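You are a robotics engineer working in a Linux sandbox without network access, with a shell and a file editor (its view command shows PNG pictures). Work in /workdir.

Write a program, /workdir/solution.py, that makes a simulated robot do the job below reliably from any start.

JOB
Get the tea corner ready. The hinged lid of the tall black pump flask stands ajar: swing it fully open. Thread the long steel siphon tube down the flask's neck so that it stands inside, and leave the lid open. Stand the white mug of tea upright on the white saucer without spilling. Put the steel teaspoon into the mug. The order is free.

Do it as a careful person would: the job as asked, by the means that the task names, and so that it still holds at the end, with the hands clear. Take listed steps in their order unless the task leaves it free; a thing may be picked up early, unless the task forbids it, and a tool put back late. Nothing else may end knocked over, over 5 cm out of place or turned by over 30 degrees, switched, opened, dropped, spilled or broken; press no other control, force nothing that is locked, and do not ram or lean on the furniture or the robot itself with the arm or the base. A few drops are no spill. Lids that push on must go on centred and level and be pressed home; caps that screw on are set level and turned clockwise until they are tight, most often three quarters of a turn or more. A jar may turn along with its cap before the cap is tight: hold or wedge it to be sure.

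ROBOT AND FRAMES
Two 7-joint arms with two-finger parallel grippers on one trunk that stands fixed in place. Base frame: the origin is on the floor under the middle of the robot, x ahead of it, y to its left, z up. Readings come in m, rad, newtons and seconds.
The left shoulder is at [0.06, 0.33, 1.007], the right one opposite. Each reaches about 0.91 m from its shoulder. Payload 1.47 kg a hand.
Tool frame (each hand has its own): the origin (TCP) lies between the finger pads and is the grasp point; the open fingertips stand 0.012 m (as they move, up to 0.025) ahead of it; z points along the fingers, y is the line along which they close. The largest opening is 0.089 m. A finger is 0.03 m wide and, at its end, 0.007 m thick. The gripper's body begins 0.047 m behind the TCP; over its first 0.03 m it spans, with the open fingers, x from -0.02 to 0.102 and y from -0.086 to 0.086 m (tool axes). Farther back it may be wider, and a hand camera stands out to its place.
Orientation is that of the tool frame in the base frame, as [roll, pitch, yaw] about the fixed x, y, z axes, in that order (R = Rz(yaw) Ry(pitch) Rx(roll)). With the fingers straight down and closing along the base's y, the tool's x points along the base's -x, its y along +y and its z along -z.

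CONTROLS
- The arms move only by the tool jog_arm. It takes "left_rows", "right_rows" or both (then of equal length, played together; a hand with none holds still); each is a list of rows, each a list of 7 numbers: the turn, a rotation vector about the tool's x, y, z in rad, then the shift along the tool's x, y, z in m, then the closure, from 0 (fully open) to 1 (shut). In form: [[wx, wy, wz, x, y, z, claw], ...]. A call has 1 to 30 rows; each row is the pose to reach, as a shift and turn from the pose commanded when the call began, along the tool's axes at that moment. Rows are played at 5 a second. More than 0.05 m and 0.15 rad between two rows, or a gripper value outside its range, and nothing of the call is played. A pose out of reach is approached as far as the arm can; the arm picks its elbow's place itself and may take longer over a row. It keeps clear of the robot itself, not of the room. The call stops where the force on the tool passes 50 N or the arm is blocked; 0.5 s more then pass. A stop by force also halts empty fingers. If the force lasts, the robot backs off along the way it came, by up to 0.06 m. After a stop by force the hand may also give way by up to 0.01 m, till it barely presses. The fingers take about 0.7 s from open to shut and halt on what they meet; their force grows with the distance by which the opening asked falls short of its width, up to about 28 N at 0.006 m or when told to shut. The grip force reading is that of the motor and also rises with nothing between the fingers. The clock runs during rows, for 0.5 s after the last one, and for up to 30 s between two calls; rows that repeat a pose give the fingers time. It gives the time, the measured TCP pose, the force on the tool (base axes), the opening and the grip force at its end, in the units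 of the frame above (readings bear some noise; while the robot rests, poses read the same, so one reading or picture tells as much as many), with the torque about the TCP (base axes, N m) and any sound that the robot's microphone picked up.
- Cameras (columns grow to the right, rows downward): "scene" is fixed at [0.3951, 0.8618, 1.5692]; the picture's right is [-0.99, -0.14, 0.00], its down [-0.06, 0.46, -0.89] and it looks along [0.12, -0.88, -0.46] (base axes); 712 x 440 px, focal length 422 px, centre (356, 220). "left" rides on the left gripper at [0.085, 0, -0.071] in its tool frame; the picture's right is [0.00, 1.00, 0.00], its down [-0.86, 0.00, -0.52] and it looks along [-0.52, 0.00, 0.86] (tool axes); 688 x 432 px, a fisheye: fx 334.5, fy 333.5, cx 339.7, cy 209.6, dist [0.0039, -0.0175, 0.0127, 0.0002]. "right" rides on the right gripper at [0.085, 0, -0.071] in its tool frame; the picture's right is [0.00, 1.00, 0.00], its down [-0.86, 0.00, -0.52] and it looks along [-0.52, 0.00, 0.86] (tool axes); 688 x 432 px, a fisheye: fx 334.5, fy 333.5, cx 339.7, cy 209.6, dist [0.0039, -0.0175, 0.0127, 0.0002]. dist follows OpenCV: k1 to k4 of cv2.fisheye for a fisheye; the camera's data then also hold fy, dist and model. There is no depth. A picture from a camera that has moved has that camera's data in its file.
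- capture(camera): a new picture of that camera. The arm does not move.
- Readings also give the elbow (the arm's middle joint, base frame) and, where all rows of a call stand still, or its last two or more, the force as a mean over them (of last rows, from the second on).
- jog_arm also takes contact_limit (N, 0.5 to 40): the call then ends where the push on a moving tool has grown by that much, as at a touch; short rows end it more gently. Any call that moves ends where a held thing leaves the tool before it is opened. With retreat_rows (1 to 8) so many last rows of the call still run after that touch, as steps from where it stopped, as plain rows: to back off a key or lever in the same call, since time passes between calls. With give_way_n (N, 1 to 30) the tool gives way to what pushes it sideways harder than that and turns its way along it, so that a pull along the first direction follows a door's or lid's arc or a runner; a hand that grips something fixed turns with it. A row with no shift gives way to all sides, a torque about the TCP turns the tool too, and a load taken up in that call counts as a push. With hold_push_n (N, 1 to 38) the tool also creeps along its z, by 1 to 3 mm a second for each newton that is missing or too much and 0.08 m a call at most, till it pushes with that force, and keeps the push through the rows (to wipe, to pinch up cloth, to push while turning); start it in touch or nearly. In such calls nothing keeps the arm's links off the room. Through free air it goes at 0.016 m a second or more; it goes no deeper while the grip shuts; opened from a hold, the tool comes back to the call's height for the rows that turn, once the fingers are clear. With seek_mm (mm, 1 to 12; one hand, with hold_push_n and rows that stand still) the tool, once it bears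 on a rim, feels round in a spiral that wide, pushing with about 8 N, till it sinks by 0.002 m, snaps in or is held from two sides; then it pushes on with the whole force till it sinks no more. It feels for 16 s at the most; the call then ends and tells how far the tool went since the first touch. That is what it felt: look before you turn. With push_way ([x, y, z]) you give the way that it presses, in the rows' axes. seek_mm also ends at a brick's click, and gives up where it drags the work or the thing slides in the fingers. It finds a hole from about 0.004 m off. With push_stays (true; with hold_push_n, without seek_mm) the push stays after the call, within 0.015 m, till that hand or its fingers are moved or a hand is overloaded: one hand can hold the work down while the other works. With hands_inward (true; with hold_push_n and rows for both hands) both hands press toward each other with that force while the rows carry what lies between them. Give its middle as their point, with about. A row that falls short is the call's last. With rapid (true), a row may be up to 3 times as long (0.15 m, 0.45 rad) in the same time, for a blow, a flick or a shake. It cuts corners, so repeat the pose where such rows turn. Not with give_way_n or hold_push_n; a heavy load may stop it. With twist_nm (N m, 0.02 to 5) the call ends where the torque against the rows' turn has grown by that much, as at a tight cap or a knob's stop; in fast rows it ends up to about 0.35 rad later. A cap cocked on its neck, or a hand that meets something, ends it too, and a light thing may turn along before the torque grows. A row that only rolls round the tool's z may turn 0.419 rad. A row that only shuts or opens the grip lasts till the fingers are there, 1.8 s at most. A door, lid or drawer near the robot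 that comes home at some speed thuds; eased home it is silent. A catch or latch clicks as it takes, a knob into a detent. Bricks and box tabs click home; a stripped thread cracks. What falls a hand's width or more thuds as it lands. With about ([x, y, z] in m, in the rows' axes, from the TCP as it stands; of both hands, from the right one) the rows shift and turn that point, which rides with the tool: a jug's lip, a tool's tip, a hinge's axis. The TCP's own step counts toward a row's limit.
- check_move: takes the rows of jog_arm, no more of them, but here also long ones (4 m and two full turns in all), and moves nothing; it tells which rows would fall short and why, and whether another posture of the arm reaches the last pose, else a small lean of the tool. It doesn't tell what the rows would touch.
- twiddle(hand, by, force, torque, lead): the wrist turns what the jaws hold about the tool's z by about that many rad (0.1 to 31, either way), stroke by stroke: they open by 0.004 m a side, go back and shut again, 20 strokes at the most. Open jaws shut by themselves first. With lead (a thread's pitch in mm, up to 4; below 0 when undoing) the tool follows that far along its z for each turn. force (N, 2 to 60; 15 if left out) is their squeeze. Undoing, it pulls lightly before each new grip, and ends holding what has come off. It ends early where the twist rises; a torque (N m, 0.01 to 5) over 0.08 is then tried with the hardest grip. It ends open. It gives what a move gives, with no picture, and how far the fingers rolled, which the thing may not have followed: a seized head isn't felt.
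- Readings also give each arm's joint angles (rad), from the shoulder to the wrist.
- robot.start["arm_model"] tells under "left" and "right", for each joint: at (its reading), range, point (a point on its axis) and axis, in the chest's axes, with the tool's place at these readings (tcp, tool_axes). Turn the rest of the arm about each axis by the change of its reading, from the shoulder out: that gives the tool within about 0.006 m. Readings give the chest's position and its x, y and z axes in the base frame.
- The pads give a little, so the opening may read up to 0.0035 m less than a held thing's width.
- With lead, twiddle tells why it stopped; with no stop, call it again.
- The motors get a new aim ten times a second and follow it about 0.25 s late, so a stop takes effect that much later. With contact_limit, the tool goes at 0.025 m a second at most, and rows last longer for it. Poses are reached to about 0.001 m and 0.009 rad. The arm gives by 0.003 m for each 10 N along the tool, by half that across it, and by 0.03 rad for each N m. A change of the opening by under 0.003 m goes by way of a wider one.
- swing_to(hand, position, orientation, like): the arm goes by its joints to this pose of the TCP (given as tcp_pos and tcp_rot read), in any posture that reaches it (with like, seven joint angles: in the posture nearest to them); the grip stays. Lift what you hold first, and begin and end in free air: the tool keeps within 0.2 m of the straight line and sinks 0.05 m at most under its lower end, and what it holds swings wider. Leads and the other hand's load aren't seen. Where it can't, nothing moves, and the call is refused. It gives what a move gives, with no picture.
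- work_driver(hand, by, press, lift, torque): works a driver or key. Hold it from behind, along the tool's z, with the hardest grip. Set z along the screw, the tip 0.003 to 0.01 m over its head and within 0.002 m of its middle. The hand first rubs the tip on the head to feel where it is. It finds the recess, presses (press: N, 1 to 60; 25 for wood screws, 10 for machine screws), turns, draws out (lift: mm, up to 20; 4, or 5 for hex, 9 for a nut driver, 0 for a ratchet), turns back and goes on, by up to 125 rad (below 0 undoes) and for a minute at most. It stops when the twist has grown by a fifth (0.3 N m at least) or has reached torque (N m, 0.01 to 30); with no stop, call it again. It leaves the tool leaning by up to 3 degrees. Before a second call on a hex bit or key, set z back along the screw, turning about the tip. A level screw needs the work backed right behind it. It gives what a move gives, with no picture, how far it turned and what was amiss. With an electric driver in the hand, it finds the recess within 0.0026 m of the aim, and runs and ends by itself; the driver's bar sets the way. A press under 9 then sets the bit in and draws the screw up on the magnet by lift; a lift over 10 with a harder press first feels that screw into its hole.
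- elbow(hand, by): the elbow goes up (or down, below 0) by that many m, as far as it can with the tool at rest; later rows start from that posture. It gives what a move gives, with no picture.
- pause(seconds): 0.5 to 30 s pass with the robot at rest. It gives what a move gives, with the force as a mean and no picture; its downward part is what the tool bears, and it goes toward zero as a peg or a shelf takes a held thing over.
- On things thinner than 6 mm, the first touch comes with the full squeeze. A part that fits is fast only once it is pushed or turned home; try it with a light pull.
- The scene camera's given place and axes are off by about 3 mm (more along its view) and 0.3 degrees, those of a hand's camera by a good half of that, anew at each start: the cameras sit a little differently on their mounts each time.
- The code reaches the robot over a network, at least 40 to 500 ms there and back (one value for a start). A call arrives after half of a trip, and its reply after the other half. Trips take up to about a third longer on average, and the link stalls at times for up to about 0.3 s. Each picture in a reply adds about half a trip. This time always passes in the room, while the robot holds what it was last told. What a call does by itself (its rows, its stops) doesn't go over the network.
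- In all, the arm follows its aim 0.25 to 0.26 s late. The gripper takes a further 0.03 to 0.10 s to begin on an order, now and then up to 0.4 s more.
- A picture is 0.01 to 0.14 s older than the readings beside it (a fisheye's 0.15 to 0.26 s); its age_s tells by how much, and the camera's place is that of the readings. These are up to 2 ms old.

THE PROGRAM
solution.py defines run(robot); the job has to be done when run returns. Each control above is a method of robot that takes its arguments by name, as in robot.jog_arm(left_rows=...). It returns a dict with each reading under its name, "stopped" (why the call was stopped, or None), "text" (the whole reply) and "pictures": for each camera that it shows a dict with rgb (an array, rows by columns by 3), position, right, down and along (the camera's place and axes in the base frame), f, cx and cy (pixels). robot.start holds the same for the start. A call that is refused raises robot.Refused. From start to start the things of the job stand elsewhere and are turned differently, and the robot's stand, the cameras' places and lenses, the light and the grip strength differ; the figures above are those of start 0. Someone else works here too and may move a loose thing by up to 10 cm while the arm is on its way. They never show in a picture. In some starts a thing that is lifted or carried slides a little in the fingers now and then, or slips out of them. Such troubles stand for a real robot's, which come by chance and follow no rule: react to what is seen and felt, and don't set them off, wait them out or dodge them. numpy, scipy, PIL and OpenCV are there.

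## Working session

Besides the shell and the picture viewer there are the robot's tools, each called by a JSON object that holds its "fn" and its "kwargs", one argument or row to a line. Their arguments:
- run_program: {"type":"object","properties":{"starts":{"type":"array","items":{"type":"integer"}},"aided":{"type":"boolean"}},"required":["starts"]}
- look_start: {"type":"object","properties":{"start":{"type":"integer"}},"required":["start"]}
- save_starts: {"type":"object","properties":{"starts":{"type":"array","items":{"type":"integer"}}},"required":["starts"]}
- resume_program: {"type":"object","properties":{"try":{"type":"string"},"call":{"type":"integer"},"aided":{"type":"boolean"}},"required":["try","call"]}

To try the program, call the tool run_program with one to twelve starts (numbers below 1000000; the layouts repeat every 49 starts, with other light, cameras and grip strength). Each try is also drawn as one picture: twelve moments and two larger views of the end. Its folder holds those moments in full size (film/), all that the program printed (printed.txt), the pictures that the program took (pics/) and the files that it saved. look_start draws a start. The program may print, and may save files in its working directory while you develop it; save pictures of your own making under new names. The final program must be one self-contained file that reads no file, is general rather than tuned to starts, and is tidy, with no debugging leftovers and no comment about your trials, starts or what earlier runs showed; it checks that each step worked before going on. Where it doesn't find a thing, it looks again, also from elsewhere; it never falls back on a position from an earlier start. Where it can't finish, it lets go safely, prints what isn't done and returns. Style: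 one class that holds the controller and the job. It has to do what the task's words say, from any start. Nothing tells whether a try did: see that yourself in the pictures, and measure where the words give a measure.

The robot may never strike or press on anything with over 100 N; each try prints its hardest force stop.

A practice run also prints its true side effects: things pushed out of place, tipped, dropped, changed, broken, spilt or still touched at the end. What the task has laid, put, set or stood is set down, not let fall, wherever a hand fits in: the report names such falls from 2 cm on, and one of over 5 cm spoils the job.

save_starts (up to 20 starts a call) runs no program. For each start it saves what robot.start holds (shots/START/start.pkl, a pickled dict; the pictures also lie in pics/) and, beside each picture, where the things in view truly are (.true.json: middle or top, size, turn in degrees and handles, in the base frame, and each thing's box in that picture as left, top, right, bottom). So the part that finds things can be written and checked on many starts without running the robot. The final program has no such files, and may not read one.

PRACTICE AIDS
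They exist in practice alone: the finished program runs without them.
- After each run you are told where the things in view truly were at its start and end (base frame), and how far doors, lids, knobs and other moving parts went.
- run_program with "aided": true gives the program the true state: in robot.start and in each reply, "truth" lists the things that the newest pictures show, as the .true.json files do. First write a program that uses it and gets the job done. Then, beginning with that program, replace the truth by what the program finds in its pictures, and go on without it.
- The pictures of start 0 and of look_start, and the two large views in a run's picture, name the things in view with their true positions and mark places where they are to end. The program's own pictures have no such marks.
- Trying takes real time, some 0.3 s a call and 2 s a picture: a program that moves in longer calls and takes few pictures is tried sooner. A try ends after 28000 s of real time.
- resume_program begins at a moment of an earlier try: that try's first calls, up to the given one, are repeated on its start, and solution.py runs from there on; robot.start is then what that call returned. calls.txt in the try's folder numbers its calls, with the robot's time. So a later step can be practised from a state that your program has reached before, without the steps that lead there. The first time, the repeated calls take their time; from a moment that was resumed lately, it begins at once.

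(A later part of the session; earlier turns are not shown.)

```bash
cd /workdir && ls && wc -l dev/parts/*.py dev/*.py
```

```text
dev
pics
runs
shots
solution.py
start0
view
    87 dev/parts/0_head.py
   433 dev/parts/1_core.py
   117 dev/parts/2_sight.py
   413 dev/parts/3_job.py
    42 dev/aid.py
     5 dev/build.py
    61 dev/collect.py
    31 dev/ctl.py
    21 dev/fake.py
    51 dev/geo.py
    24 dev/kin.py
    12 dev/lg.py
    14 dev/mont.py
    30 dev/oracle.py
    23 dev/ov.py
  1050 dev/sol.py
    14 dev/summ.py
  2428 total
```

```bash
cd /workdir && cat dev/parts/0_head.py dev/parts/2_sight.py
```

```text
"""Gets the tea corner ready: lid open, siphon in the flask, mug on the saucer, spoon in the mug."""
from types import SimpleNamespace

import cv2
import numpy as np
from scipy.spatial.transform import Rotation

HANDS = ("left", "right")
X, Y, Z = np.eye(3)
COUNTER = 0.900

# The kitchen's fittings, measured from the corner where the counter's front edge meets the side wall.
# A box is (x0, x1, y0, y1, z0, z1), a post is (x, y, radius, z0, z1).
ROOM_BOXES = {
    "counter": [(0.0, 0.7, 0.0, 2.5, 0.0, COUNTER)],
    "walls": [(-1.5, 0.8, -0.3, -0.015, 0.0, 2.6), (0.0, 0.7, -0.1, 0.005, 0.0, 0.985), (0.56, 0.9, -0.3, 2.5, 0.0, 2.6)],
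    "cabinet": [(-0.03, 0.7, -0.1, 0.335, 1.497, 2.6)],
    "tap": [(0.40, 0.6, 0.82, 1.17, COUNTER, 1.26)],
}
ROOM_POSTS = {
    "bottles": [(0.376, 0.534, 0.044, COUNTER, 1.13), (0.376, 0.534, 0.025, 1.13, 1.197),
                (0.453, 0.608, 0.044, COUNTER, 1.197), (0.523, 0.503, 0.044, COUNTER, 1.197),
                (0.478, 0.700, 0.056, COUNTER, 1.125)],
}
# Where the granite ends: (from, to, way onto the granite, way off it).
GRANITE_BORDERS = [
    ((0.0, 0.03, 0.888), (0.0, 0.72, 0.888), (1, 0, 0.3), (-0.5, 0, -1)),
    ((0.02, -0.015, 0.983), (0.5, -0.015, 0.983), (0, 1, -0.5), (0, -0.5, 1)),
    ((0.07, 0.768, COUNTER), (0.4, 0.768, COUNTER), (0, -1, 0), (0, 1, 0)),
    ((0.027, 0.82, COUNTER), (0.027, 1.2, COUNTER), (-0.5, 0, 0), (1, 0, 0)),
]

# Balls that enclose the right arm, stretched upright: (link, x, y, z from the shoulder, radius).
ARM_BALLS = np.array([
    (1, 0, .095, 0, .055), (1, 0, .09, .12, .052), (1, 0, .045, .125, .054), (1, 0, 0, .14, .056),
    (1, 0, 0, .19, .052), (2, .02, 0, .24, .052), (2, .052, 0, .293, .056), (2, .052, -.045, .293, .05),
    (3, .052, -.09, .293, .05), (3, .012, -.095, .335, .044), (3, -.025, -.085, .38, .048),
    (3, -.025, -.04, .385, .048), (3, -.025, 0, .40, .05), (3, -.025, 0, .45, .046),
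    (4, -.025, 0, .50, .046), (4, -.025, -.04, .54, .044), (4, -.025, -.075, .585, .04),
    (4, -.025, -.07, .635, .046), (5, -.025, -.03, .635, .044), (5, -.025, 0, .635, .046),
    (5, -.065, 0, .635, .046)])
# Balls that enclose the hand's camera, its body and the wrist's end, in the tool frame.
HAND_BALLS = np.array([
    (.089, 0, -.088, .026), (.055, 0, -.11, .016), (-.041, 0, -.10, .026), (-.041, 0, -.118, .026),
    *[(x, y, -.057, .011) for x in (-.012, .012) for y in (-.041, -.014, .014, .041)],
    (0, 0, -.074, .025), (0, .029, -.074, .025), (0, -.029, -.074, .025), (0, .021, -.10, .033),
    (0, -.021, -.10, .033), (0, .011, -.135, .039), (0, -.011, -.135, .039), (0, 0, -.165, .044),
    (0, 0, -.205, .044), (0, 0, -.25, .048)])
CAMERA_AT = np.array([0.085, 0.0, -0.071])
CAMERA_SQUINT = 0.34
WIDEST = 0.089
FAR = 0.05

# The flask, in a frame on the floor under its axis with x toward the spout; the lid, in a frame on its hinge.
FLASK_POSTS = [(0, 0, .072, COUNTER, 1.148)]
FLASK_BOXES = [(.06, .135, -.027, .027, 1.125, 1.177), (.023, .06, -.006, .006, 1.175, 1.193),
               (-.125, -.06, -.015, .015, .97, 1.14), (-.08, -.056, -.02, .02, 1.14, 1.187)]
LID_POSTS = [(.068, 0, .067, 0, .04), (.068, 0, .024, -.014, .048)]
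LID_BOXES = [(.12, .165, -.027, .027, .005, .035), (.16, .198, -.022, .022, .005, .02)]
HINGE = np.array([-0.068, 0.0, 1.179])
LID_OPEN, LID_SLACK = np.radians(95), np.radians(3)
NECK = 1.150

# The siphon, in a frame on its flange with z from the tip to the head: (z, radius) of balls that enclose it.
SIPHON_BALLS = np.array([(0, 0, z, r) for z, r in [(.016, .02), (-.006, .026), (-.02, .017)]]
                        + [(0, 0, z, .007) for z in np.linspace(-.04, -.205, 10)])
SIPHON_LENGTH, SIPHON_WIDTH, SIPHON_SEAT, SIPHON_OPENING = 0.2105, 0.047, 0.016, 0.064
RISES = (0.0, 0.008, 0.016, 0.03, 0.045, 0.06, 0.08, 0.11)
RISE_COSTS = (0.0, 0.3, 0.6, 1.4, 2.6, 4.5, 7.0, 10.0)
MUG_RADIUS, MUG_HEIGHT, MUG_CARRY = 0.0385, 0.089, 0.042
MUG_BALLS = np.array([(0, 0, .03, .042), (0, 0, .06, .042), (.058, 0, .05, .024)])
SAUCER_RADIUS, SAUCER_HEIGHT, SAUCER_FLOOR = 0.081, 0.021, 0.006
SPOON_LENGTH, SPOON_OPENING = 0.140, 0.036
SPOON_BALLS = np.array([(x, 0, .008, r) for x, r in [(-.06, .01), (-.02, .008), (.005, .008), (.03, .012), (.052, .018)]])


class Trouble(Exception):
    """A step did not go as it should."""


class NoWay(Trouble):
    """No safe way was found for a move."""


class TeaCorner:
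    """The controller and the job."""


    # ---------------------------------------------------------------- pictures

    @staticmethod
    def project(view, points):
        """Pixels of points in the base frame; those behind the camera fall outside the picture."""
        x, y, z = np.moveaxis((np.asarray(points, float) - view.position) @ view.axes.T, -1, 0)
        if view.dist is None:
            scale = 1 / np.maximum(z, 1e-3)
        else:
            off = np.sqrt(x * x + y * y) + 1e-9
            angle = np.minimum(np.arctan2(off, z), 1.5)
            scale = angle * np.polyval(np.r_[view.dist[::-1], 1], angle ** 2) / off
        return np.stack([view.cx + view.f * scale * x, view.cy + view.fy * scale * y], -1)

    @staticmethod
    def sample(image, pixels):
        """The image's values at these pixels, zero outside it."""
        flat = pixels.reshape(-1, 2)
        rows = np.zeros((len(flat) // 1024 + 1, 1024, 2), np.float32)
        rows.reshape(-1, 2)[:len(flat)] = np.clip(flat, -9, 9999)
        values = cv2.remap(image, rows, None, cv2.INTER_LINEAR).reshape((-1,) + image.shape[2:])
        return values[:len(flat)].reshape(pixels.shape[:-1] + image.shape[2:])

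    @staticmethod
    def blur(image, sigma):
        return cv2.GaussianBlur(image, (0, 0), sigma)

    @classmethod
    def slopes(cls, shade, sigma):
        shade = cls.blur(shade, sigma)
        return cv2.Sobel(shade, -1, 1, 0, scale=0.125), cv2.Sobel(shade, -1, 0, 1, scale=0.125)

    def cover(self, view, centres, radii):
        """The pixels that these balls cover."""
        mask = np.zeros(view.shade.shape, np.uint8)
        turn = np.arange(16)[:, None] * np.pi / 8
        for centre, radius in zip(centres, radii):
            ray = centre - view.position
            distance = np.linalg.norm(ray)
            if ray @ view.axes[2] > 0.3 * distance and distance > 1.2 * radius:
                side = self.unit(np.cross(ray, view.axes[0]))
                rim = np.cos(turn) * side + np.sin(turn) * np.cross(ray / distance, side)
                outline = self.project(view, centre + rim * radius * distance / np.sqrt(distance ** 2 - radius ** 2))
                cv2.fillConvexPoly(mask, np.round(outline).astype(np.int32), 1)
        return mask > 0

    def read_picture(self, picture):
        """A picture with its camera, its measures of edge and speckle, and the pixels that the robot leaves free."""
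        rgb = picture["rgb"].astype(np.float32)
        view = SimpleNamespace(
            rgb=rgb, shade=np.log(rgb.mean(2) + 10), position=np.array(picture["position"]),
            axes=np.array([picture["right"], picture["down"], picture["along"]]), f=picture["f"],
            fy=picture.get("fy", picture["f"]), cx=picture["cx"], cy=picture["cy"],
            dist=np.array(picture["dist"]) if picture.get("model") == "fisheye" else None)
        gx, gy = self.slopes(view.shade, 0.8)
        view.slope = np.dstack([gx, gy])
        xx, yy, xy = (self.blur(part, 2.5) for part in (gx * gx, gy * gy, gx * gy))
        weakest = np.maximum((xx + yy) / 2 - np.hypot((xx - yy) / 2, xy), 0)
        view.speckle = weakest / (weakest + 0.012 ** 2)
        rows, columns = np.indices(view.shade.shape)
        hidden = (view.dist is not None) & (np.hypot(columns - view.cx, rows - view.cy) > 1.0 * view.f)
        for hand in HANDS:
            balls = np.concatenate([HAND_BALLS, self.finger_balls(self.opening(hand)), self.load[hand]])
            hidden = hidden | self.cover(view, self.arm_balls(hand, self.joints(hand)[None])[0][0], ARM_BALLS[:, 4])
            hidden |= self.cover(view, self.carry(self.tool(hand), balls[:, :3]), balls[:, 3] + 0.002)
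        view.free = cv2.erode(np.uint8(~hidden), np.ones((5, 5), np.uint8), borderValue=0).astype(np.float32)
        return view

    def capture(self, camera):
        return self.read_picture(self.robot.capture(camera=camera)["pictures"][camera])

    def look(self, points, own, distance, slope, earlier=()):
        """Takes a picture of these points with an empty hand's camera, from a place away from the earlier views."""
        rand, count, target = self.rng.uniform, 2500, np.mean(points, 0)
        axes = self.facing(rand(-np.pi, np.pi, count), rand(*slope, count), rand(-np.pi, np.pi, count))
        places = target - axes[..., 2] * rand(*distance, (count, 1))
        poses = self.pose(places, axes @ self.spin(Y, CAMERA_SQUINT)) @ self.pose(-CAMERA_AT)
        free = (self.hand_gap(poses, self.bare_balls(WIDEST), self.scenery()) > 0.04) & (self.spare_reach(poses) > 0.02)
        poses, places, axes = poses[free], places[free], axes[free]
        rays = points - places[:, None]
        x, y, z = np.moveaxis(rays @ axes, -1, 0)
        lines = points[:, None] - rays[:, :, None] * np.linspace(0.15, 0.9, 12)[:, None]
        clear = self.gap(self.scenery([*own, "counter"]), lines, np.full(12, 0.01)) > 0
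        merit = 5 * np.mean(clear & (np.abs(x) < 0.42 * z) & (np.abs(y) < z), 1)
        for view in earlier:
            merit += 2 * np.minimum(np.linalg.norm(axes[..., 2] - self.unit(target - view.position), axis=1), 0.9)
        best = np.argsort(-merit)[:120]
        merits = {hand: merit[best] for hand in HANDS if not len(self.load[hand])}
        return self.capture(self.approach(poses[best, None], merits, WIDEST, "to look")[0])

    @classmethod
    def grid(cls, xs, ys, z=0.0):
        return np.stack(np.broadcast_arrays(xs[None, :], ys[:, None], z), -1)

    # ---------------------------------------------------------------- finding the kitchen

    def find_room(self, views):
        """Places the kitchen where its granite shows speckle and the wall, sink and cupboards next to it do not."""
        points, signs = [], []
        for start, end, inward, outward in GRANITE_BORDERS:
            for point in np.linspace(start, end, 14):
                for way, sign in ((inward, 1), (outward, -1)):
                    points += [point + np.multiply(way, depth) for depth in (0.004, 0.010, 0.018, 0.028, 0.045)]
                    signs += [sign] * 5
        points, signs = np.array(points), np.array(signs)
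        best = np.array([0.35, -0.60, 0.0])
        for reach, step in ((0.45, 0.0125), (0.02, 0.002)):
            span = np.arange(-reach, reach + step / 2, step)
            corners = best + self.grid(span[np.abs(span) < 0.25], span).reshape(-1, 3)
            score = 0
            for view in views:
                sharp = np.clip(0.5 / np.linalg.norm(best + points - view.position, axis=1), 0, 1)
                pixels = self.project(view, corners[:, None] + points)
                score = score + self.sample((view.speckle - 0.5) * view.free, pixels) @ (signs * sharp)
            best = corners[np.argmax(score)]
        self.furnish(best + (0.004, -0.003, 0))
```

```bash
cd /workdir && cat dev/parts/1_core.py
```

```text
    def __init__(self, robot):
        self.robot = robot
        self.now = robot.start
        self.rng = np.random.default_rng(0)
        self.chest = np.array(self.now["chest position"], float)
        self.chain = {hand: self.read_chain(hand) for hand in HANDS}
        self.aim = {hand: self.tool(hand) for hand in HANDS}
        self.claw = {hand: 0.0 for hand in HANDS}
        self.load = {hand: np.zeros((0, 4)) for hand in HANDS}
        self.solids = {}
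        self.siphon_shifted = False
        self.resting = {hand: True for hand in HANDS}
        self.trunk = [self.post(-0.10, 0.0, 0.035, 0.7, 1.55), self.box(-0.14, 0.01, -0.09, 0.09, 1.49, 1.60),
                      self.box(-0.17, 0.17, -0.48, 0.48, 0.0, 0.745)]

    # ---------------------------------------------------------------- geometry

    @staticmethod
    def unit(v):
        v = np.asarray(v, float)
        return v / np.linalg.norm(v, axis=-1, keepdims=True)

    @staticmethod
    def mesh(*choices):
        """All combinations of the choices, as one flat array for each."""
        return [part.ravel() for part in np.meshgrid(*choices)]

    @staticmethod
    def bearing(angle):
        return np.stack([np.cos(angle), np.sin(angle), np.zeros_like(angle, float)], -1)

    @staticmethod
    def pose(place=(0, 0, 0), axes=np.eye(3)):
        """4 x 4 poses from places and rotation matrices."""
        place = np.asarray(place, float)
        T = np.zeros(np.broadcast_shapes(place.shape[:-1], axes.shape[:-2]) + (4, 4))
        T[..., :3, :3], T[..., :3, 3], T[..., 3, 3] = axes, place, 1
        return T

    @staticmethod
    def spin(axis, angle):
        """Rotation matrices about unit axes."""
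        turn = np.asarray(angle, float)[..., None] * axis
        return Rotation.from_rotvec(turn.reshape(-1, 3)).as_matrix().reshape(turn.shape + (3,))

    @classmethod
    def facing(cls, heading, pitch, roll=0.0):
        """Tool axes with the fingers at this heading and pitch below level; at no roll the camera is beneath."""
        return cls.spin(Z, heading) @ cls.spin(Y, np.asarray(pitch) + np.pi / 2) @ cls.spin(Z, roll)

    @staticmethod
    def shifted(T, by):
        T = np.array(T, float)
        T[..., :3, 3] += by
        return T

    @staticmethod
    def carry(T, points):
        """Points of a pose's own frame, in the base frame."""
        return np.asarray(points, float) @ np.swapaxes(T[..., :3, :3], -1, -2) + (
            T[..., None, :3, 3] if T.ndim > 2 else T[:3, 3])

    @staticmethod
    def apart(A, B):
        """Distance and angle between two poses."""
        cosine = (np.trace(A[:3, :3].T @ B[:3, :3]) - 1) / 2
        return np.linalg.norm(A[:3, 3] - B[:3, 3]), np.arccos(np.clip(cosine, -1, 1))

    @classmethod
    def between(cls, A, B, count):
        """Evenly spaced poses after A, ending at B."""
        turn = Rotation.from_matrix(A[:3, :3].T @ B[:3, :3]).as_rotvec()
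        part = np.arange(1, count + 1)[:, None] / count
        poses = np.tile(np.eye(4), (count, 1, 1))
        poses[:, :3, :3] = A[:3, :3] @ Rotation.from_rotvec(part * turn).as_matrix()
        poses[:, :3, 3] = A[:3, 3] + part * (B[:3, 3] - A[:3, 3])
        return poses

    @classmethod
    def trace(cls, poses, step, turn):
        """The way through these poses in short steps, without its first pose."""
        parts = []
        for A, B in zip(poses[:-1], poses[1:]):
            distance, angle = cls.apart(A, B)
            parts.append(cls.between(A, B, int(np.ceil(max(distance / step, angle / turn, 1.0) - 1e-6))))
        return np.concatenate(parts)

    def climb(self, score, rows, spread, rounds, brood, shrink=0.8):
        """Betters each row of parameters by random steps that shrink; gives the rows and their scores, best first."""
        rows, values, each = np.array(rows, float), score(rows), np.arange(len(rows))
        for k in range(rounds):
            steps = self.rng.normal(0, 1, (len(rows), brood, rows.shape[1])) * self.rng.uniform(0.2, 1.2, (brood, 1))
            tries = rows[:, None] + steps * spread * shrink ** k
            scores = score(tries.reshape(-1, rows.shape[1])).reshape(len(rows), brood)
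            better = scores.max(1) > values
            rows[better], values[better] = tries[each, scores.argmax(1)][better], scores.max(1)[better]
        order = np.argsort(-values)
        return rows[order], values[order]

    # ---------------------------------------------------------------- solids to keep clear of

    @classmethod
    def box(cls, x0, x1, y0, y1, z0, z1, frame=np.eye(4)):
        low, high = np.array([x0, y0, z0]), np.array([x1, y1, z1])
        return frame @ cls.pose((low + high) / 2), (high - low) / 2, None

    @classmethod
    def post(cls, x, y, radius, z0, z1, frame=np.eye(4), bore=None):
        middle = 0.0 if bore is None else (radius + bore) / 2
        return frame @ cls.pose((x, y, (z0 + z1) / 2)), np.array([radius - middle, (z1 - z0) / 2]), middle

    @staticmethod
    def gap(solids, centres, radii):
        """For each group of balls, the distance to the nearest solid, up to FAR."""
        groups = np.ascontiguousarray(centres.reshape(-1, *centres.shape[-2:]).T, np.float32)
        radii, least = np.float32(radii)[:, None], np.full(groups.shape[2], FAR)
        low, high = (groups - radii).min(1).T - FAR, (groups + radii).max(1).T + FAR
        for frame, half, middle in solids:
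            extent = np.abs(frame[:3, :3]) @ (half if middle is None else half[[0, 0, 1]] + (middle, middle, 0))
            near = ((low < frame[:3, 3] + extent) & (high > frame[:3, 3] - extent)).all(1)
            if near.any():
                x, y, z = np.float32(frame[:3, :3].T) @ (groups[..., near].reshape(3, -1) - np.float32(frame[:3, 3:]))
                sides = (x, y, z) if middle is None else (np.sqrt(x * x + y * y) - float(middle), z)
                parts = [np.abs(side) - float(size) for side, size in zip(sides, half)]
                outside = np.sqrt(sum(np.maximum(part, 0) ** 2 for part in parts))
                gaps = (outside + np.minimum(np.maximum.reduce(parts), 0)).reshape(len(radii), -1) - radii
                least[near] = np.minimum(least[near], gaps.min(0))
        return least.reshape(centres.shape[:-2])

    def scenery(self, skip=()):
        return [solid for name, solids in self.solids.items() if name not in skip for solid in solids]

    def furnish(self, corner):
        self.corner = np.array([corner[0], corner[1], 0.0])
        frame = self.pose(self.corner)
        for name, boxes in ROOM_BOXES.items():
            self.solids[name] = [self.box(*sizes, frame) for sizes in boxes]
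        for name, posts in ROOM_POSTS.items():
            self.solids[name] = [self.post(*sizes, frame) for sizes in posts]

    # ---------------------------------------------------------------- the arms' model

    def read_chain(self, hand):
        """The arm's joint lines, tool pose and balls with all joints at zero."""
        model = self.now["arm_model"][hand]
        lines = np.stack([np.c_[self.unit(model["axis"]), np.zeros(7)], np.c_[model["point"] + self.chest, np.ones(7)]], 2)
        links = self.links(self.twists(lines), -np.array([model["at"]]))[0]
        tool = self.pose(model["tcp"] + self.chest, Rotation.from_matrix(np.transpose(model["tool_axes"])).as_matrix())
        lines = links @ lines
        return SimpleNamespace(
            lines=lines, twists=self.twists(lines), tool=links[6] @ tool, range=np.array(model["range"]),
            base=lines[0, :3, 1], shoulder=lines[1, :3, 1],
            balls=lines[0, :3, 1] + ARM_BALLS[:, 1:4] * (1, 1 if hand == "right" else -1, 1))

    @staticmethod
    def twists(lines):
        twists = np.zeros((len(lines), 4, 4))
        twists[:, :3, :3] = np.cross(np.eye(3), lines[:, None, :3, 0])
        twists[:, :3, 3] = np.cross(lines[:, :3, 1], lines[:, :3, 0])
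        return twists

    @staticmethod
    def links(twists, q):
        """How far each link has moved from the posture of these twists, for rows of joint angles."""
        terms = np.stack([np.broadcast_to(np.eye(4), twists.shape), twists, twists @ twists], 1).reshape(7, 3, 16)
        links = (np.stack([np.ones_like(q.T), np.sin(q.T), 1 - np.cos(q.T)], 2) @ terms).reshape(7, -1, 4, 4)
        for k in range(1, 7):
            links[k] = links[k - 1] @ links[k]
        return np.swapaxes(links, 0, 1)

    def tool_at(self, hand, q):
        return self.links(self.chain[hand].twists, q)[:, 6] @ self.chain[hand].tool

    def solve(self, hand, q, goals, rounds):
        """Joint angles for the goals by least joint motion, as the arm itself finds them, and which are met."""
        chain, q, unmet = self.chain[hand], q.copy(), np.arange(len(q))
        for k in range(rounds + 1):
            links = self.links(chain.twists, q[unmet])
            tool = links[:, 6] @ chain.tool
            turn = goals[unmet, :3, :3] @ np.swapaxes(tool[:, :3, :3], 1, 2)
            axis = (turn - np.swapaxes(turn, 1, 2))[:, [2, 0, 1], [1, 2, 0]]
            sine = np.linalg.norm(axis, axis=1) + 1e-12
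            angle = np.arctan2(sine, np.trace(turn, axis1=1, axis2=2) - 1)
            error = np.c_[goals[unmet, :3, 3] - tool[:, :3, 3], axis * (angle / sine)[:, None]]
            off = np.linalg.norm(error, axis=1) > 5e-4
            unmet = unmet[off]
            if k == rounds or not len(unmet):
                return q, np.bincount(unmet, minlength=len(q)) == 0
            axes, points = np.moveaxis(links[off, :, :3] @ chain.lines, -1, 0)
            Jt = np.concatenate([np.cross(axes, tool[off, None, :3, 3] - points), axes], 2)
            step = (Jt @ np.linalg.solve(np.swapaxes(Jt, 1, 2) @ Jt + 2e-4 * np.eye(6), error[off, :, None]))[..., 0]
            step *= np.minimum(1, 0.5 / (np.abs(step).max(1, keepdims=True) + 1e-9))
            q[unmet] = np.clip(q[unmet] + step, *chain.range.T)

    def follow(self, hand, q, ways):
        """The postures that arms starting at q pass through along their ways, and which ways can be followed."""
        postures, good = [], np.ones(len(q), bool)
        for k in range(ways.shape[1]):
            after, met = self.solve(hand, q, ways[:, k], 5)
            good &= met & (np.abs(after - q).max(1) < 0.6)
            q = after
            postures.append(q)
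        return np.stack(postures, 1), good

    def slack(self, hand, q):
        """How far the joints are from their ends, and the elbow from being stretched."""
        limits = self.chain[hand].range
        return np.minimum(np.minimum(q - limits[:, 0], limits[:, 1] - q).min(-1), q[..., 3] - 0.50)

    def spare_reach(self, poses, hands=HANDS):
        """Roughly how much farther than to these tool poses the nearest of these hands could reach."""
        wrists = poses[..., :3, 3] - 0.246 * poses[..., :3, 2]
        return 0.71 - np.min([np.linalg.norm(wrists - self.chain[hand].shoulder, axis=-1) for hand in hands], 0)

    @staticmethod
    def fingertip(opening):
        """How far the fingertips stand ahead of the TCP at this opening."""
        return np.sqrt(0.055 ** 2 - (opening / 2 - 0.009) ** 2) - 0.0295

    def finger_balls(self, opening):
        tip, half, part = self.fingertip(opening), opening / 2, max(opening, 0.0) / WIDEST
        balls = [(x, half + 0.0035, tip - back, 0.0045) for x, back in
                 ((-0.011, 0.004), (0, 0.004), (0.011, 0.004), (-0.011, 0.014), (0.011, 0.014))]
        balls += [(x, half + 0.007, tip - back, 0.009) for x in (-0.007, 0.007) for back in (0.022, 0.036)]
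        knuckle = np.array([0, 0.043 + 0.034 * part ** 0.75, -0.040 - 0.028 * part ** 1.6, 0.012])
        balls += [knuckle, (knuckle + (0, half + 0.007, tip - 0.046, 0.014)) / 2]
        return np.concatenate([np.array(balls) * (1, side, 1, 1) for side in (-1, 1)])

    def hand_balls(self, hand, opening=None):
        opening = self.opening(hand) if opening is None else opening
        return np.concatenate([HAND_BALLS, self.finger_balls(opening), self.load[hand]])

    def hand_gap(self, poses, balls, solids):
        return self.gap(solids, self.carry(poses, balls[:, :3]), balls[:, 3])

    def arm_balls(self, hand, q):
        chain = self.chain[hand]
        links = self.links(chain.twists, q)
        moved = links[:, ARM_BALLS[:, 0].astype(int), :3]
        return (moved[..., :3] @ chain.balls[..., None])[..., 0] + moved[..., 3], links[:, 6] @ chain.tool

    @staticmethod
    def ball_gap(centres, radii, others, other_radii):
        """For each group of balls, the distance to the nearest of the other balls."""
        centres, others = np.float32(centres), np.float32(others)
        gaps = centres @ np.swapaxes(-2 * others, -1, -2)
        gaps += (centres ** 2).sum(-1)[..., None] + 1e-5
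        gaps += (others ** 2).sum(-1)[..., None, :]
        return (np.sqrt(gaps, out=gaps) - np.float32(radii[:, None] + other_radii)).min((1, 2))

    def arm_gap(self, hand, q, balls, solids, alone=False):
        """The arm's least distance to the solids, and that of arm and hand to the robot itself."""
        arm, tool = self.arm_balls(hand, q)
        grip, upper = self.carry(tool, balls[:, :3]), ARM_BALLS[:, 0] < 4
        centres, radii = np.concatenate([arm, grip], 1), np.r_[ARM_BALLS[:, 4], balls[:, 3]]
        columns = [self.post(*chain.base[:2], 0.065, 0.7, 1.06) for chain in self.chain.values()]
        body = [self.gap(self.trunk, centres, radii) - 0.01, self.gap(columns, centres[:, 5:], radii[5:]),
                self.ball_gap(grip, balls[:, 3], arm[:, upper], ARM_BALLS[upper, 4]),
                self.ball_gap(grip[:, :1], balls[:1, 3], arm[:, ~upper], ARM_BALLS[~upper, 4]) + 0.01]
        if not alone:
            other = self.other(hand)
            (far,), (far_tool,) = self.arm_balls(other, self.joints(other)[None])
            far_grip = self.hand_balls(other)
            body.append(self.ball_gap(centres, radii, np.r_[far, self.carry(far_tool, far_grip[:, :3])],
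                                      np.r_[ARM_BALLS[:, 4], far_grip[:, 3]]))
        return np.minimum(self.gap(solids, arm, ARM_BALLS[:, 4]), np.minimum.reduce(body) - 0.015)

    # ---------------------------------------------------------------- planning

    def rate(self, hand, along, balls, alone=False):
        """The worth of runs of postures, from the room and the joint travel that they leave, and which are safe."""
        room = self.arm_gap(hand, along.reshape(-1, 7), balls, self.scenery(), alone).reshape(along.shape[:2]).min(1)
        slack = self.slack(hand, along).min(1)
        return np.minimum(room, 0.035) / 0.035 + np.minimum(slack, 0.35) / 0.35, (room > 0.003) & (slack > 0.04)

    def postures(self, hand, ways, balls, alone=False):
        """First postures from which the arm can follow these tool ways: the ways' indices, postures and worths."""
        limits, seeds = self.chain[hand].range, int(np.clip(1200 // max(len(ways), 1), 8, 200))
        q = self.rng.uniform(limits[:, 0] * 0.8, limits[:, 1] * 0.8, (len(ways), seeds, 7))
        q[:, :seeds // 2] = self.joints(hand) + self.rng.normal(0, 0.5, (len(ways), seeds // 2, 7))
        q[:, 0] = self.joints(hand)
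        index = np.repeat(np.arange(len(ways)), seeds)
        q, met = self.solve(hand, q.reshape(-1, 7), ways[index, 0], 25)
        met &= self.slack(hand, q) > 0.04
        met[met] = self.rate(hand, q[met, None], balls, alone)[1]
        along, good = self.follow(hand, q[met], ways[index[met]])
        index, along = index[met][good], along[good]
        worth, safe = self.rate(hand, along, balls, alone)
        return index[safe], along[safe, 0], worth[safe]

    def routes(self, hand, goals, bends, ways, balls):
        """Tool routes toward the goal postures, with their worths and which are safe.

        A row of bends bows a route in joint space, and shifts the tool early, midway and late.
        """
        start, own, part = self.joints(hand), self.hand_balls(hand), np.linspace(0, 1, 41)
        done = np.interp(part, (0, 0.12, 0.88, 1), (0, 0.04, 0.96, 1))[:, None]
        q = start + done * (goals[:, None] - start) + np.sin(np.pi * done) * bends[:, None, :7]
        shifts = np.array([np.interp(part, (0, 0.15, 0.5, 0.85, 1), knot) for knot in np.eye(5)[1:4]]).T
        poses = self.shifted(self.tool_at(hand, q.reshape(-1, 7)).reshape(len(goals), -1, 4, 4),
                             0.15 * shifts @ bends[:, 7:].reshape(-1, 3, 3))
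        gaps, places = self.hand_gap(poses, own, self.scenery()), poses[..., :3, 3]
        need = np.minimum.reduce([np.full(gaps.shape, 0.022)] + [
            np.minimum(gaps[:, [end]] - 0.003, 0.010) + 0.06 * np.linalg.norm(places - places[:, [end]], axis=-1)
            for end in (0, -1)])
        lack = np.maximum(need - gaps, 0)
        along, good = self.follow(hand, np.tile(start, (len(goals), 1)), np.concatenate([poses[:, 1:], ways[:, 1:]], 1))
        (going, clear), (there, safe) = self.rate(hand, along[:, 3:39:2], own), self.rate(hand, along[:, 39:], balls)
        worth = (there + 0.4 * (going - 2) - 0.1 * np.linalg.norm(np.diff(along[:, :40], axis=1), axis=-1).sum(1)
                 - 30 * lack.max(1) - 100 * lack.mean(1) - 1.0 * ~good)
        return poses[:, 1:], worth, good & clear & safe & ~lack.any(1)

    def plan(self, hand, ways, merit=0.0, balls=None):
        """Picks one of the tool ways and breeds a free route to its start: (way's index, route), or None."""
        balls, best, bred = self.hand_balls(hand) if balls is None else balls, None, []
        index, goals, hope = self.postures(hand, ways, balls)
        merit = np.broadcast_to(merit, len(ways))[index]
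        hope = hope + merit - 0.1 * np.linalg.norm(goals - self.joints(hand), axis=1)
        order = np.argsort(-hope)
        backs = np.zeros((len(order), 16))
        backs[:, 7:10], backs[:, 13:] = -0.3 * self.aim[hand][:3, 2], -0.5 * ways[index, 0, :3, 2]
        tries = [(goal, backs[goal] * back) for goal in order[:32] for back in (0, 1)]
        for generation in range(20 if len(order) else 0):
            picked, bends = (np.array(part) for part in zip(*tries))
            routes, worth, safe = self.routes(hand, goals[picked], bends, ways[index[picked]], balls)
            worth += merit[picked]
            k = np.argmax(worth + 1000 * safe)
            if safe[k] and (best is None or worth[k] > best[0]):
                best = worth[k], index[picked[k]], routes[k]
            if best and best[0] > hope.max() - 0.3 - 0.15 * generation:
                break
            bred = sorted(bred + list(zip(worth + safe, tries)), key=lambda entry: -entry[0])[:12]
            tries = [(goal, bend + self.rng.normal(0, spread, 16) * (self.rng.random(16) < 0.5))
                     for _, (goal, bend) in bred for spread in (0.1, 0.2, 0.3, 0.5)]
            tries += [(goal, backs[goal] + self.rng.normal(0, 0.3, 16)) for goal in self.rng.choice(order[:200], 16)]
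        return best and best[1:]

    def can_follow(self, hand, poses):
        """Whether the arm can move straight through these poses from where it is."""
        way = self.trace([self.aim[hand], *poses], 0.02, 0.1)
        along, good = self.follow(hand, self.joints(hand)[None], way[None])
        return good[0] and self.arm_gap(hand, along[0], self.hand_balls(hand), self.scenery()).min() > -0.004

    # ---------------------------------------------------------------- readings and moves

    @staticmethod
    def other(hand):
        return "left" if hand == "right" else "right"

    def tool(self, hand):
        return self.pose(self.now[hand + "_tcp_pos"], Rotation.from_euler("xyz", self.now[hand + "_tcp_rot"]).as_matrix())

    def joints(self, hand):
        return np.array(self.now[hand + "_joint angles"], float)

    def opening(self, hand):
        return float(self.now[hand + "_opening"])

    def settle(self, hand, reply, aim):
        """Takes a move's readings; tells whether the hand got where it was sent."""
        self.now = reply
        self.resting[hand] = False
        distance, angle = self.apart(aim, self.tool(hand))
        close = not reply["stopped"] and distance < 0.004 and angle < 0.03
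        self.aim[hand] = aim if close else self.tool(hand)
        return not reply["stopped"] and distance < 0.012 and angle < 0.08

    def jog(self, hand, poses, step=0.03, turn=0.12, **options):
        """Moves the tool straight from pose to pose; tells whether it arrived without a stop."""
        way = self.trace([self.aim[hand], *poses], step, turn)
        for part in np.array_split(way, int(np.ceil(len(way) / 30))):
            own = np.linalg.inv(self.aim[hand]) @ part
            rows = np.c_[Rotation.from_matrix(own[:, :3, :3]).as_rotvec(), own[:, :3, 3],
                         np.full(len(own), self.claw[hand])]
            if not self.settle(hand, self.robot.jog_arm(**{hand + "_rows": rows.tolist()}, **options), part[-1]):
                return False
        return True

    def set_fingers(self, hand, opening):
        claw = float(np.clip(1 - opening / WIDEST, 0, 1))
        if claw != self.claw[hand]:
            self.claw[hand] = claw
            self.jog(hand, [self.aim[hand]] * 2)

    def move(self, hand, poses, step=0.03, turn=0.12):
        if not self.jog(hand, poses, step, turn):
            raise Trouble(f"the {hand} hand did not get where it was sent ({self.now['stopped'] or 'out of reach'})")

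    def travel(self, hand, route):
        """Follows a planned route, gently with a load, leaving out poses that lie too close together."""
        kept, (step, turn) = [self.aim[hand]], (0.025, 0.1) if len(self.load[hand]) else (0.04, 0.13)
        for pose, after in zip(route[:-1], route[1:]):
            distance, angle = self.apart(kept[-1], after)
            if distance > step or angle > turn:
                kept.append(pose)
        self.move(hand, kept[1:] + [route[-1]], step, turn)

    def prospects(self, hand, ways, balls):
        """Each way's worth for this hand if the other arm makes room; -inf where it cannot follow."""
        best = np.full(len(ways), -np.inf)
        index, _, worth = self.postures(hand, ways, balls, alone=True)
        np.maximum.at(best, index, worth)
        return best

    def approach(self, ways, merits, opening, purpose):
        """Brings a hand to the start of one of the ways, by their merits for each hand; gives the hand and the way's index."""
        merits = {hand: np.broadcast_to(merit, len(ways)) for hand, merit in merits.items()}
        worth = {hand: np.max(merit + self.prospects(hand, ways, self.hand_balls(hand, opening)), initial=-np.inf)
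                 - 0.3 * self.resting[hand] if len(merits) > 1 else 0.0 for hand, merit in merits.items()}
        for hand in sorted(worth, key=worth.get, reverse=True):
            if np.isfinite(worth[hand]):
                self.rest(self.other(hand))
                if opening is not None:
                    self.set_fingers(hand, opening)
                usable = np.flatnonzero(np.isfinite(merits[hand]))
                found = self.plan(hand, ways[usable], merits[hand][usable])
                if found:
                    self.travel(hand, found[1])
                    return hand, usable[found[0]]
        raise NoWay(f"no safe way found {purpose}")

    def rest(self, hand):
        """Parks a hand on its own side, off the counter."""
        if self.resting[hand]:
            return
        rand, side = self.rng.uniform, 1 if hand == "left" else -1
        places = rand((0.05, 0.3, 1.05), (0.32, 0.65, 1.3), (200, 3)) * (1, side, 1)
        poses = self.pose(places, self.facing(rand(-np.pi, np.pi, 200), rand(1.2, np.pi / 2, 200)))
        poses = poses[self.hand_gap(poses, self.hand_balls(hand), self.scenery()) > 0.04]
        found = self.plan(hand, poses[:, None], 8 * np.minimum(self.corner[0] - 0.12 - poses[:, 0, 3], 0))
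        if found:
            self.travel(hand, found[1])
            self.resting[hand] = True
```

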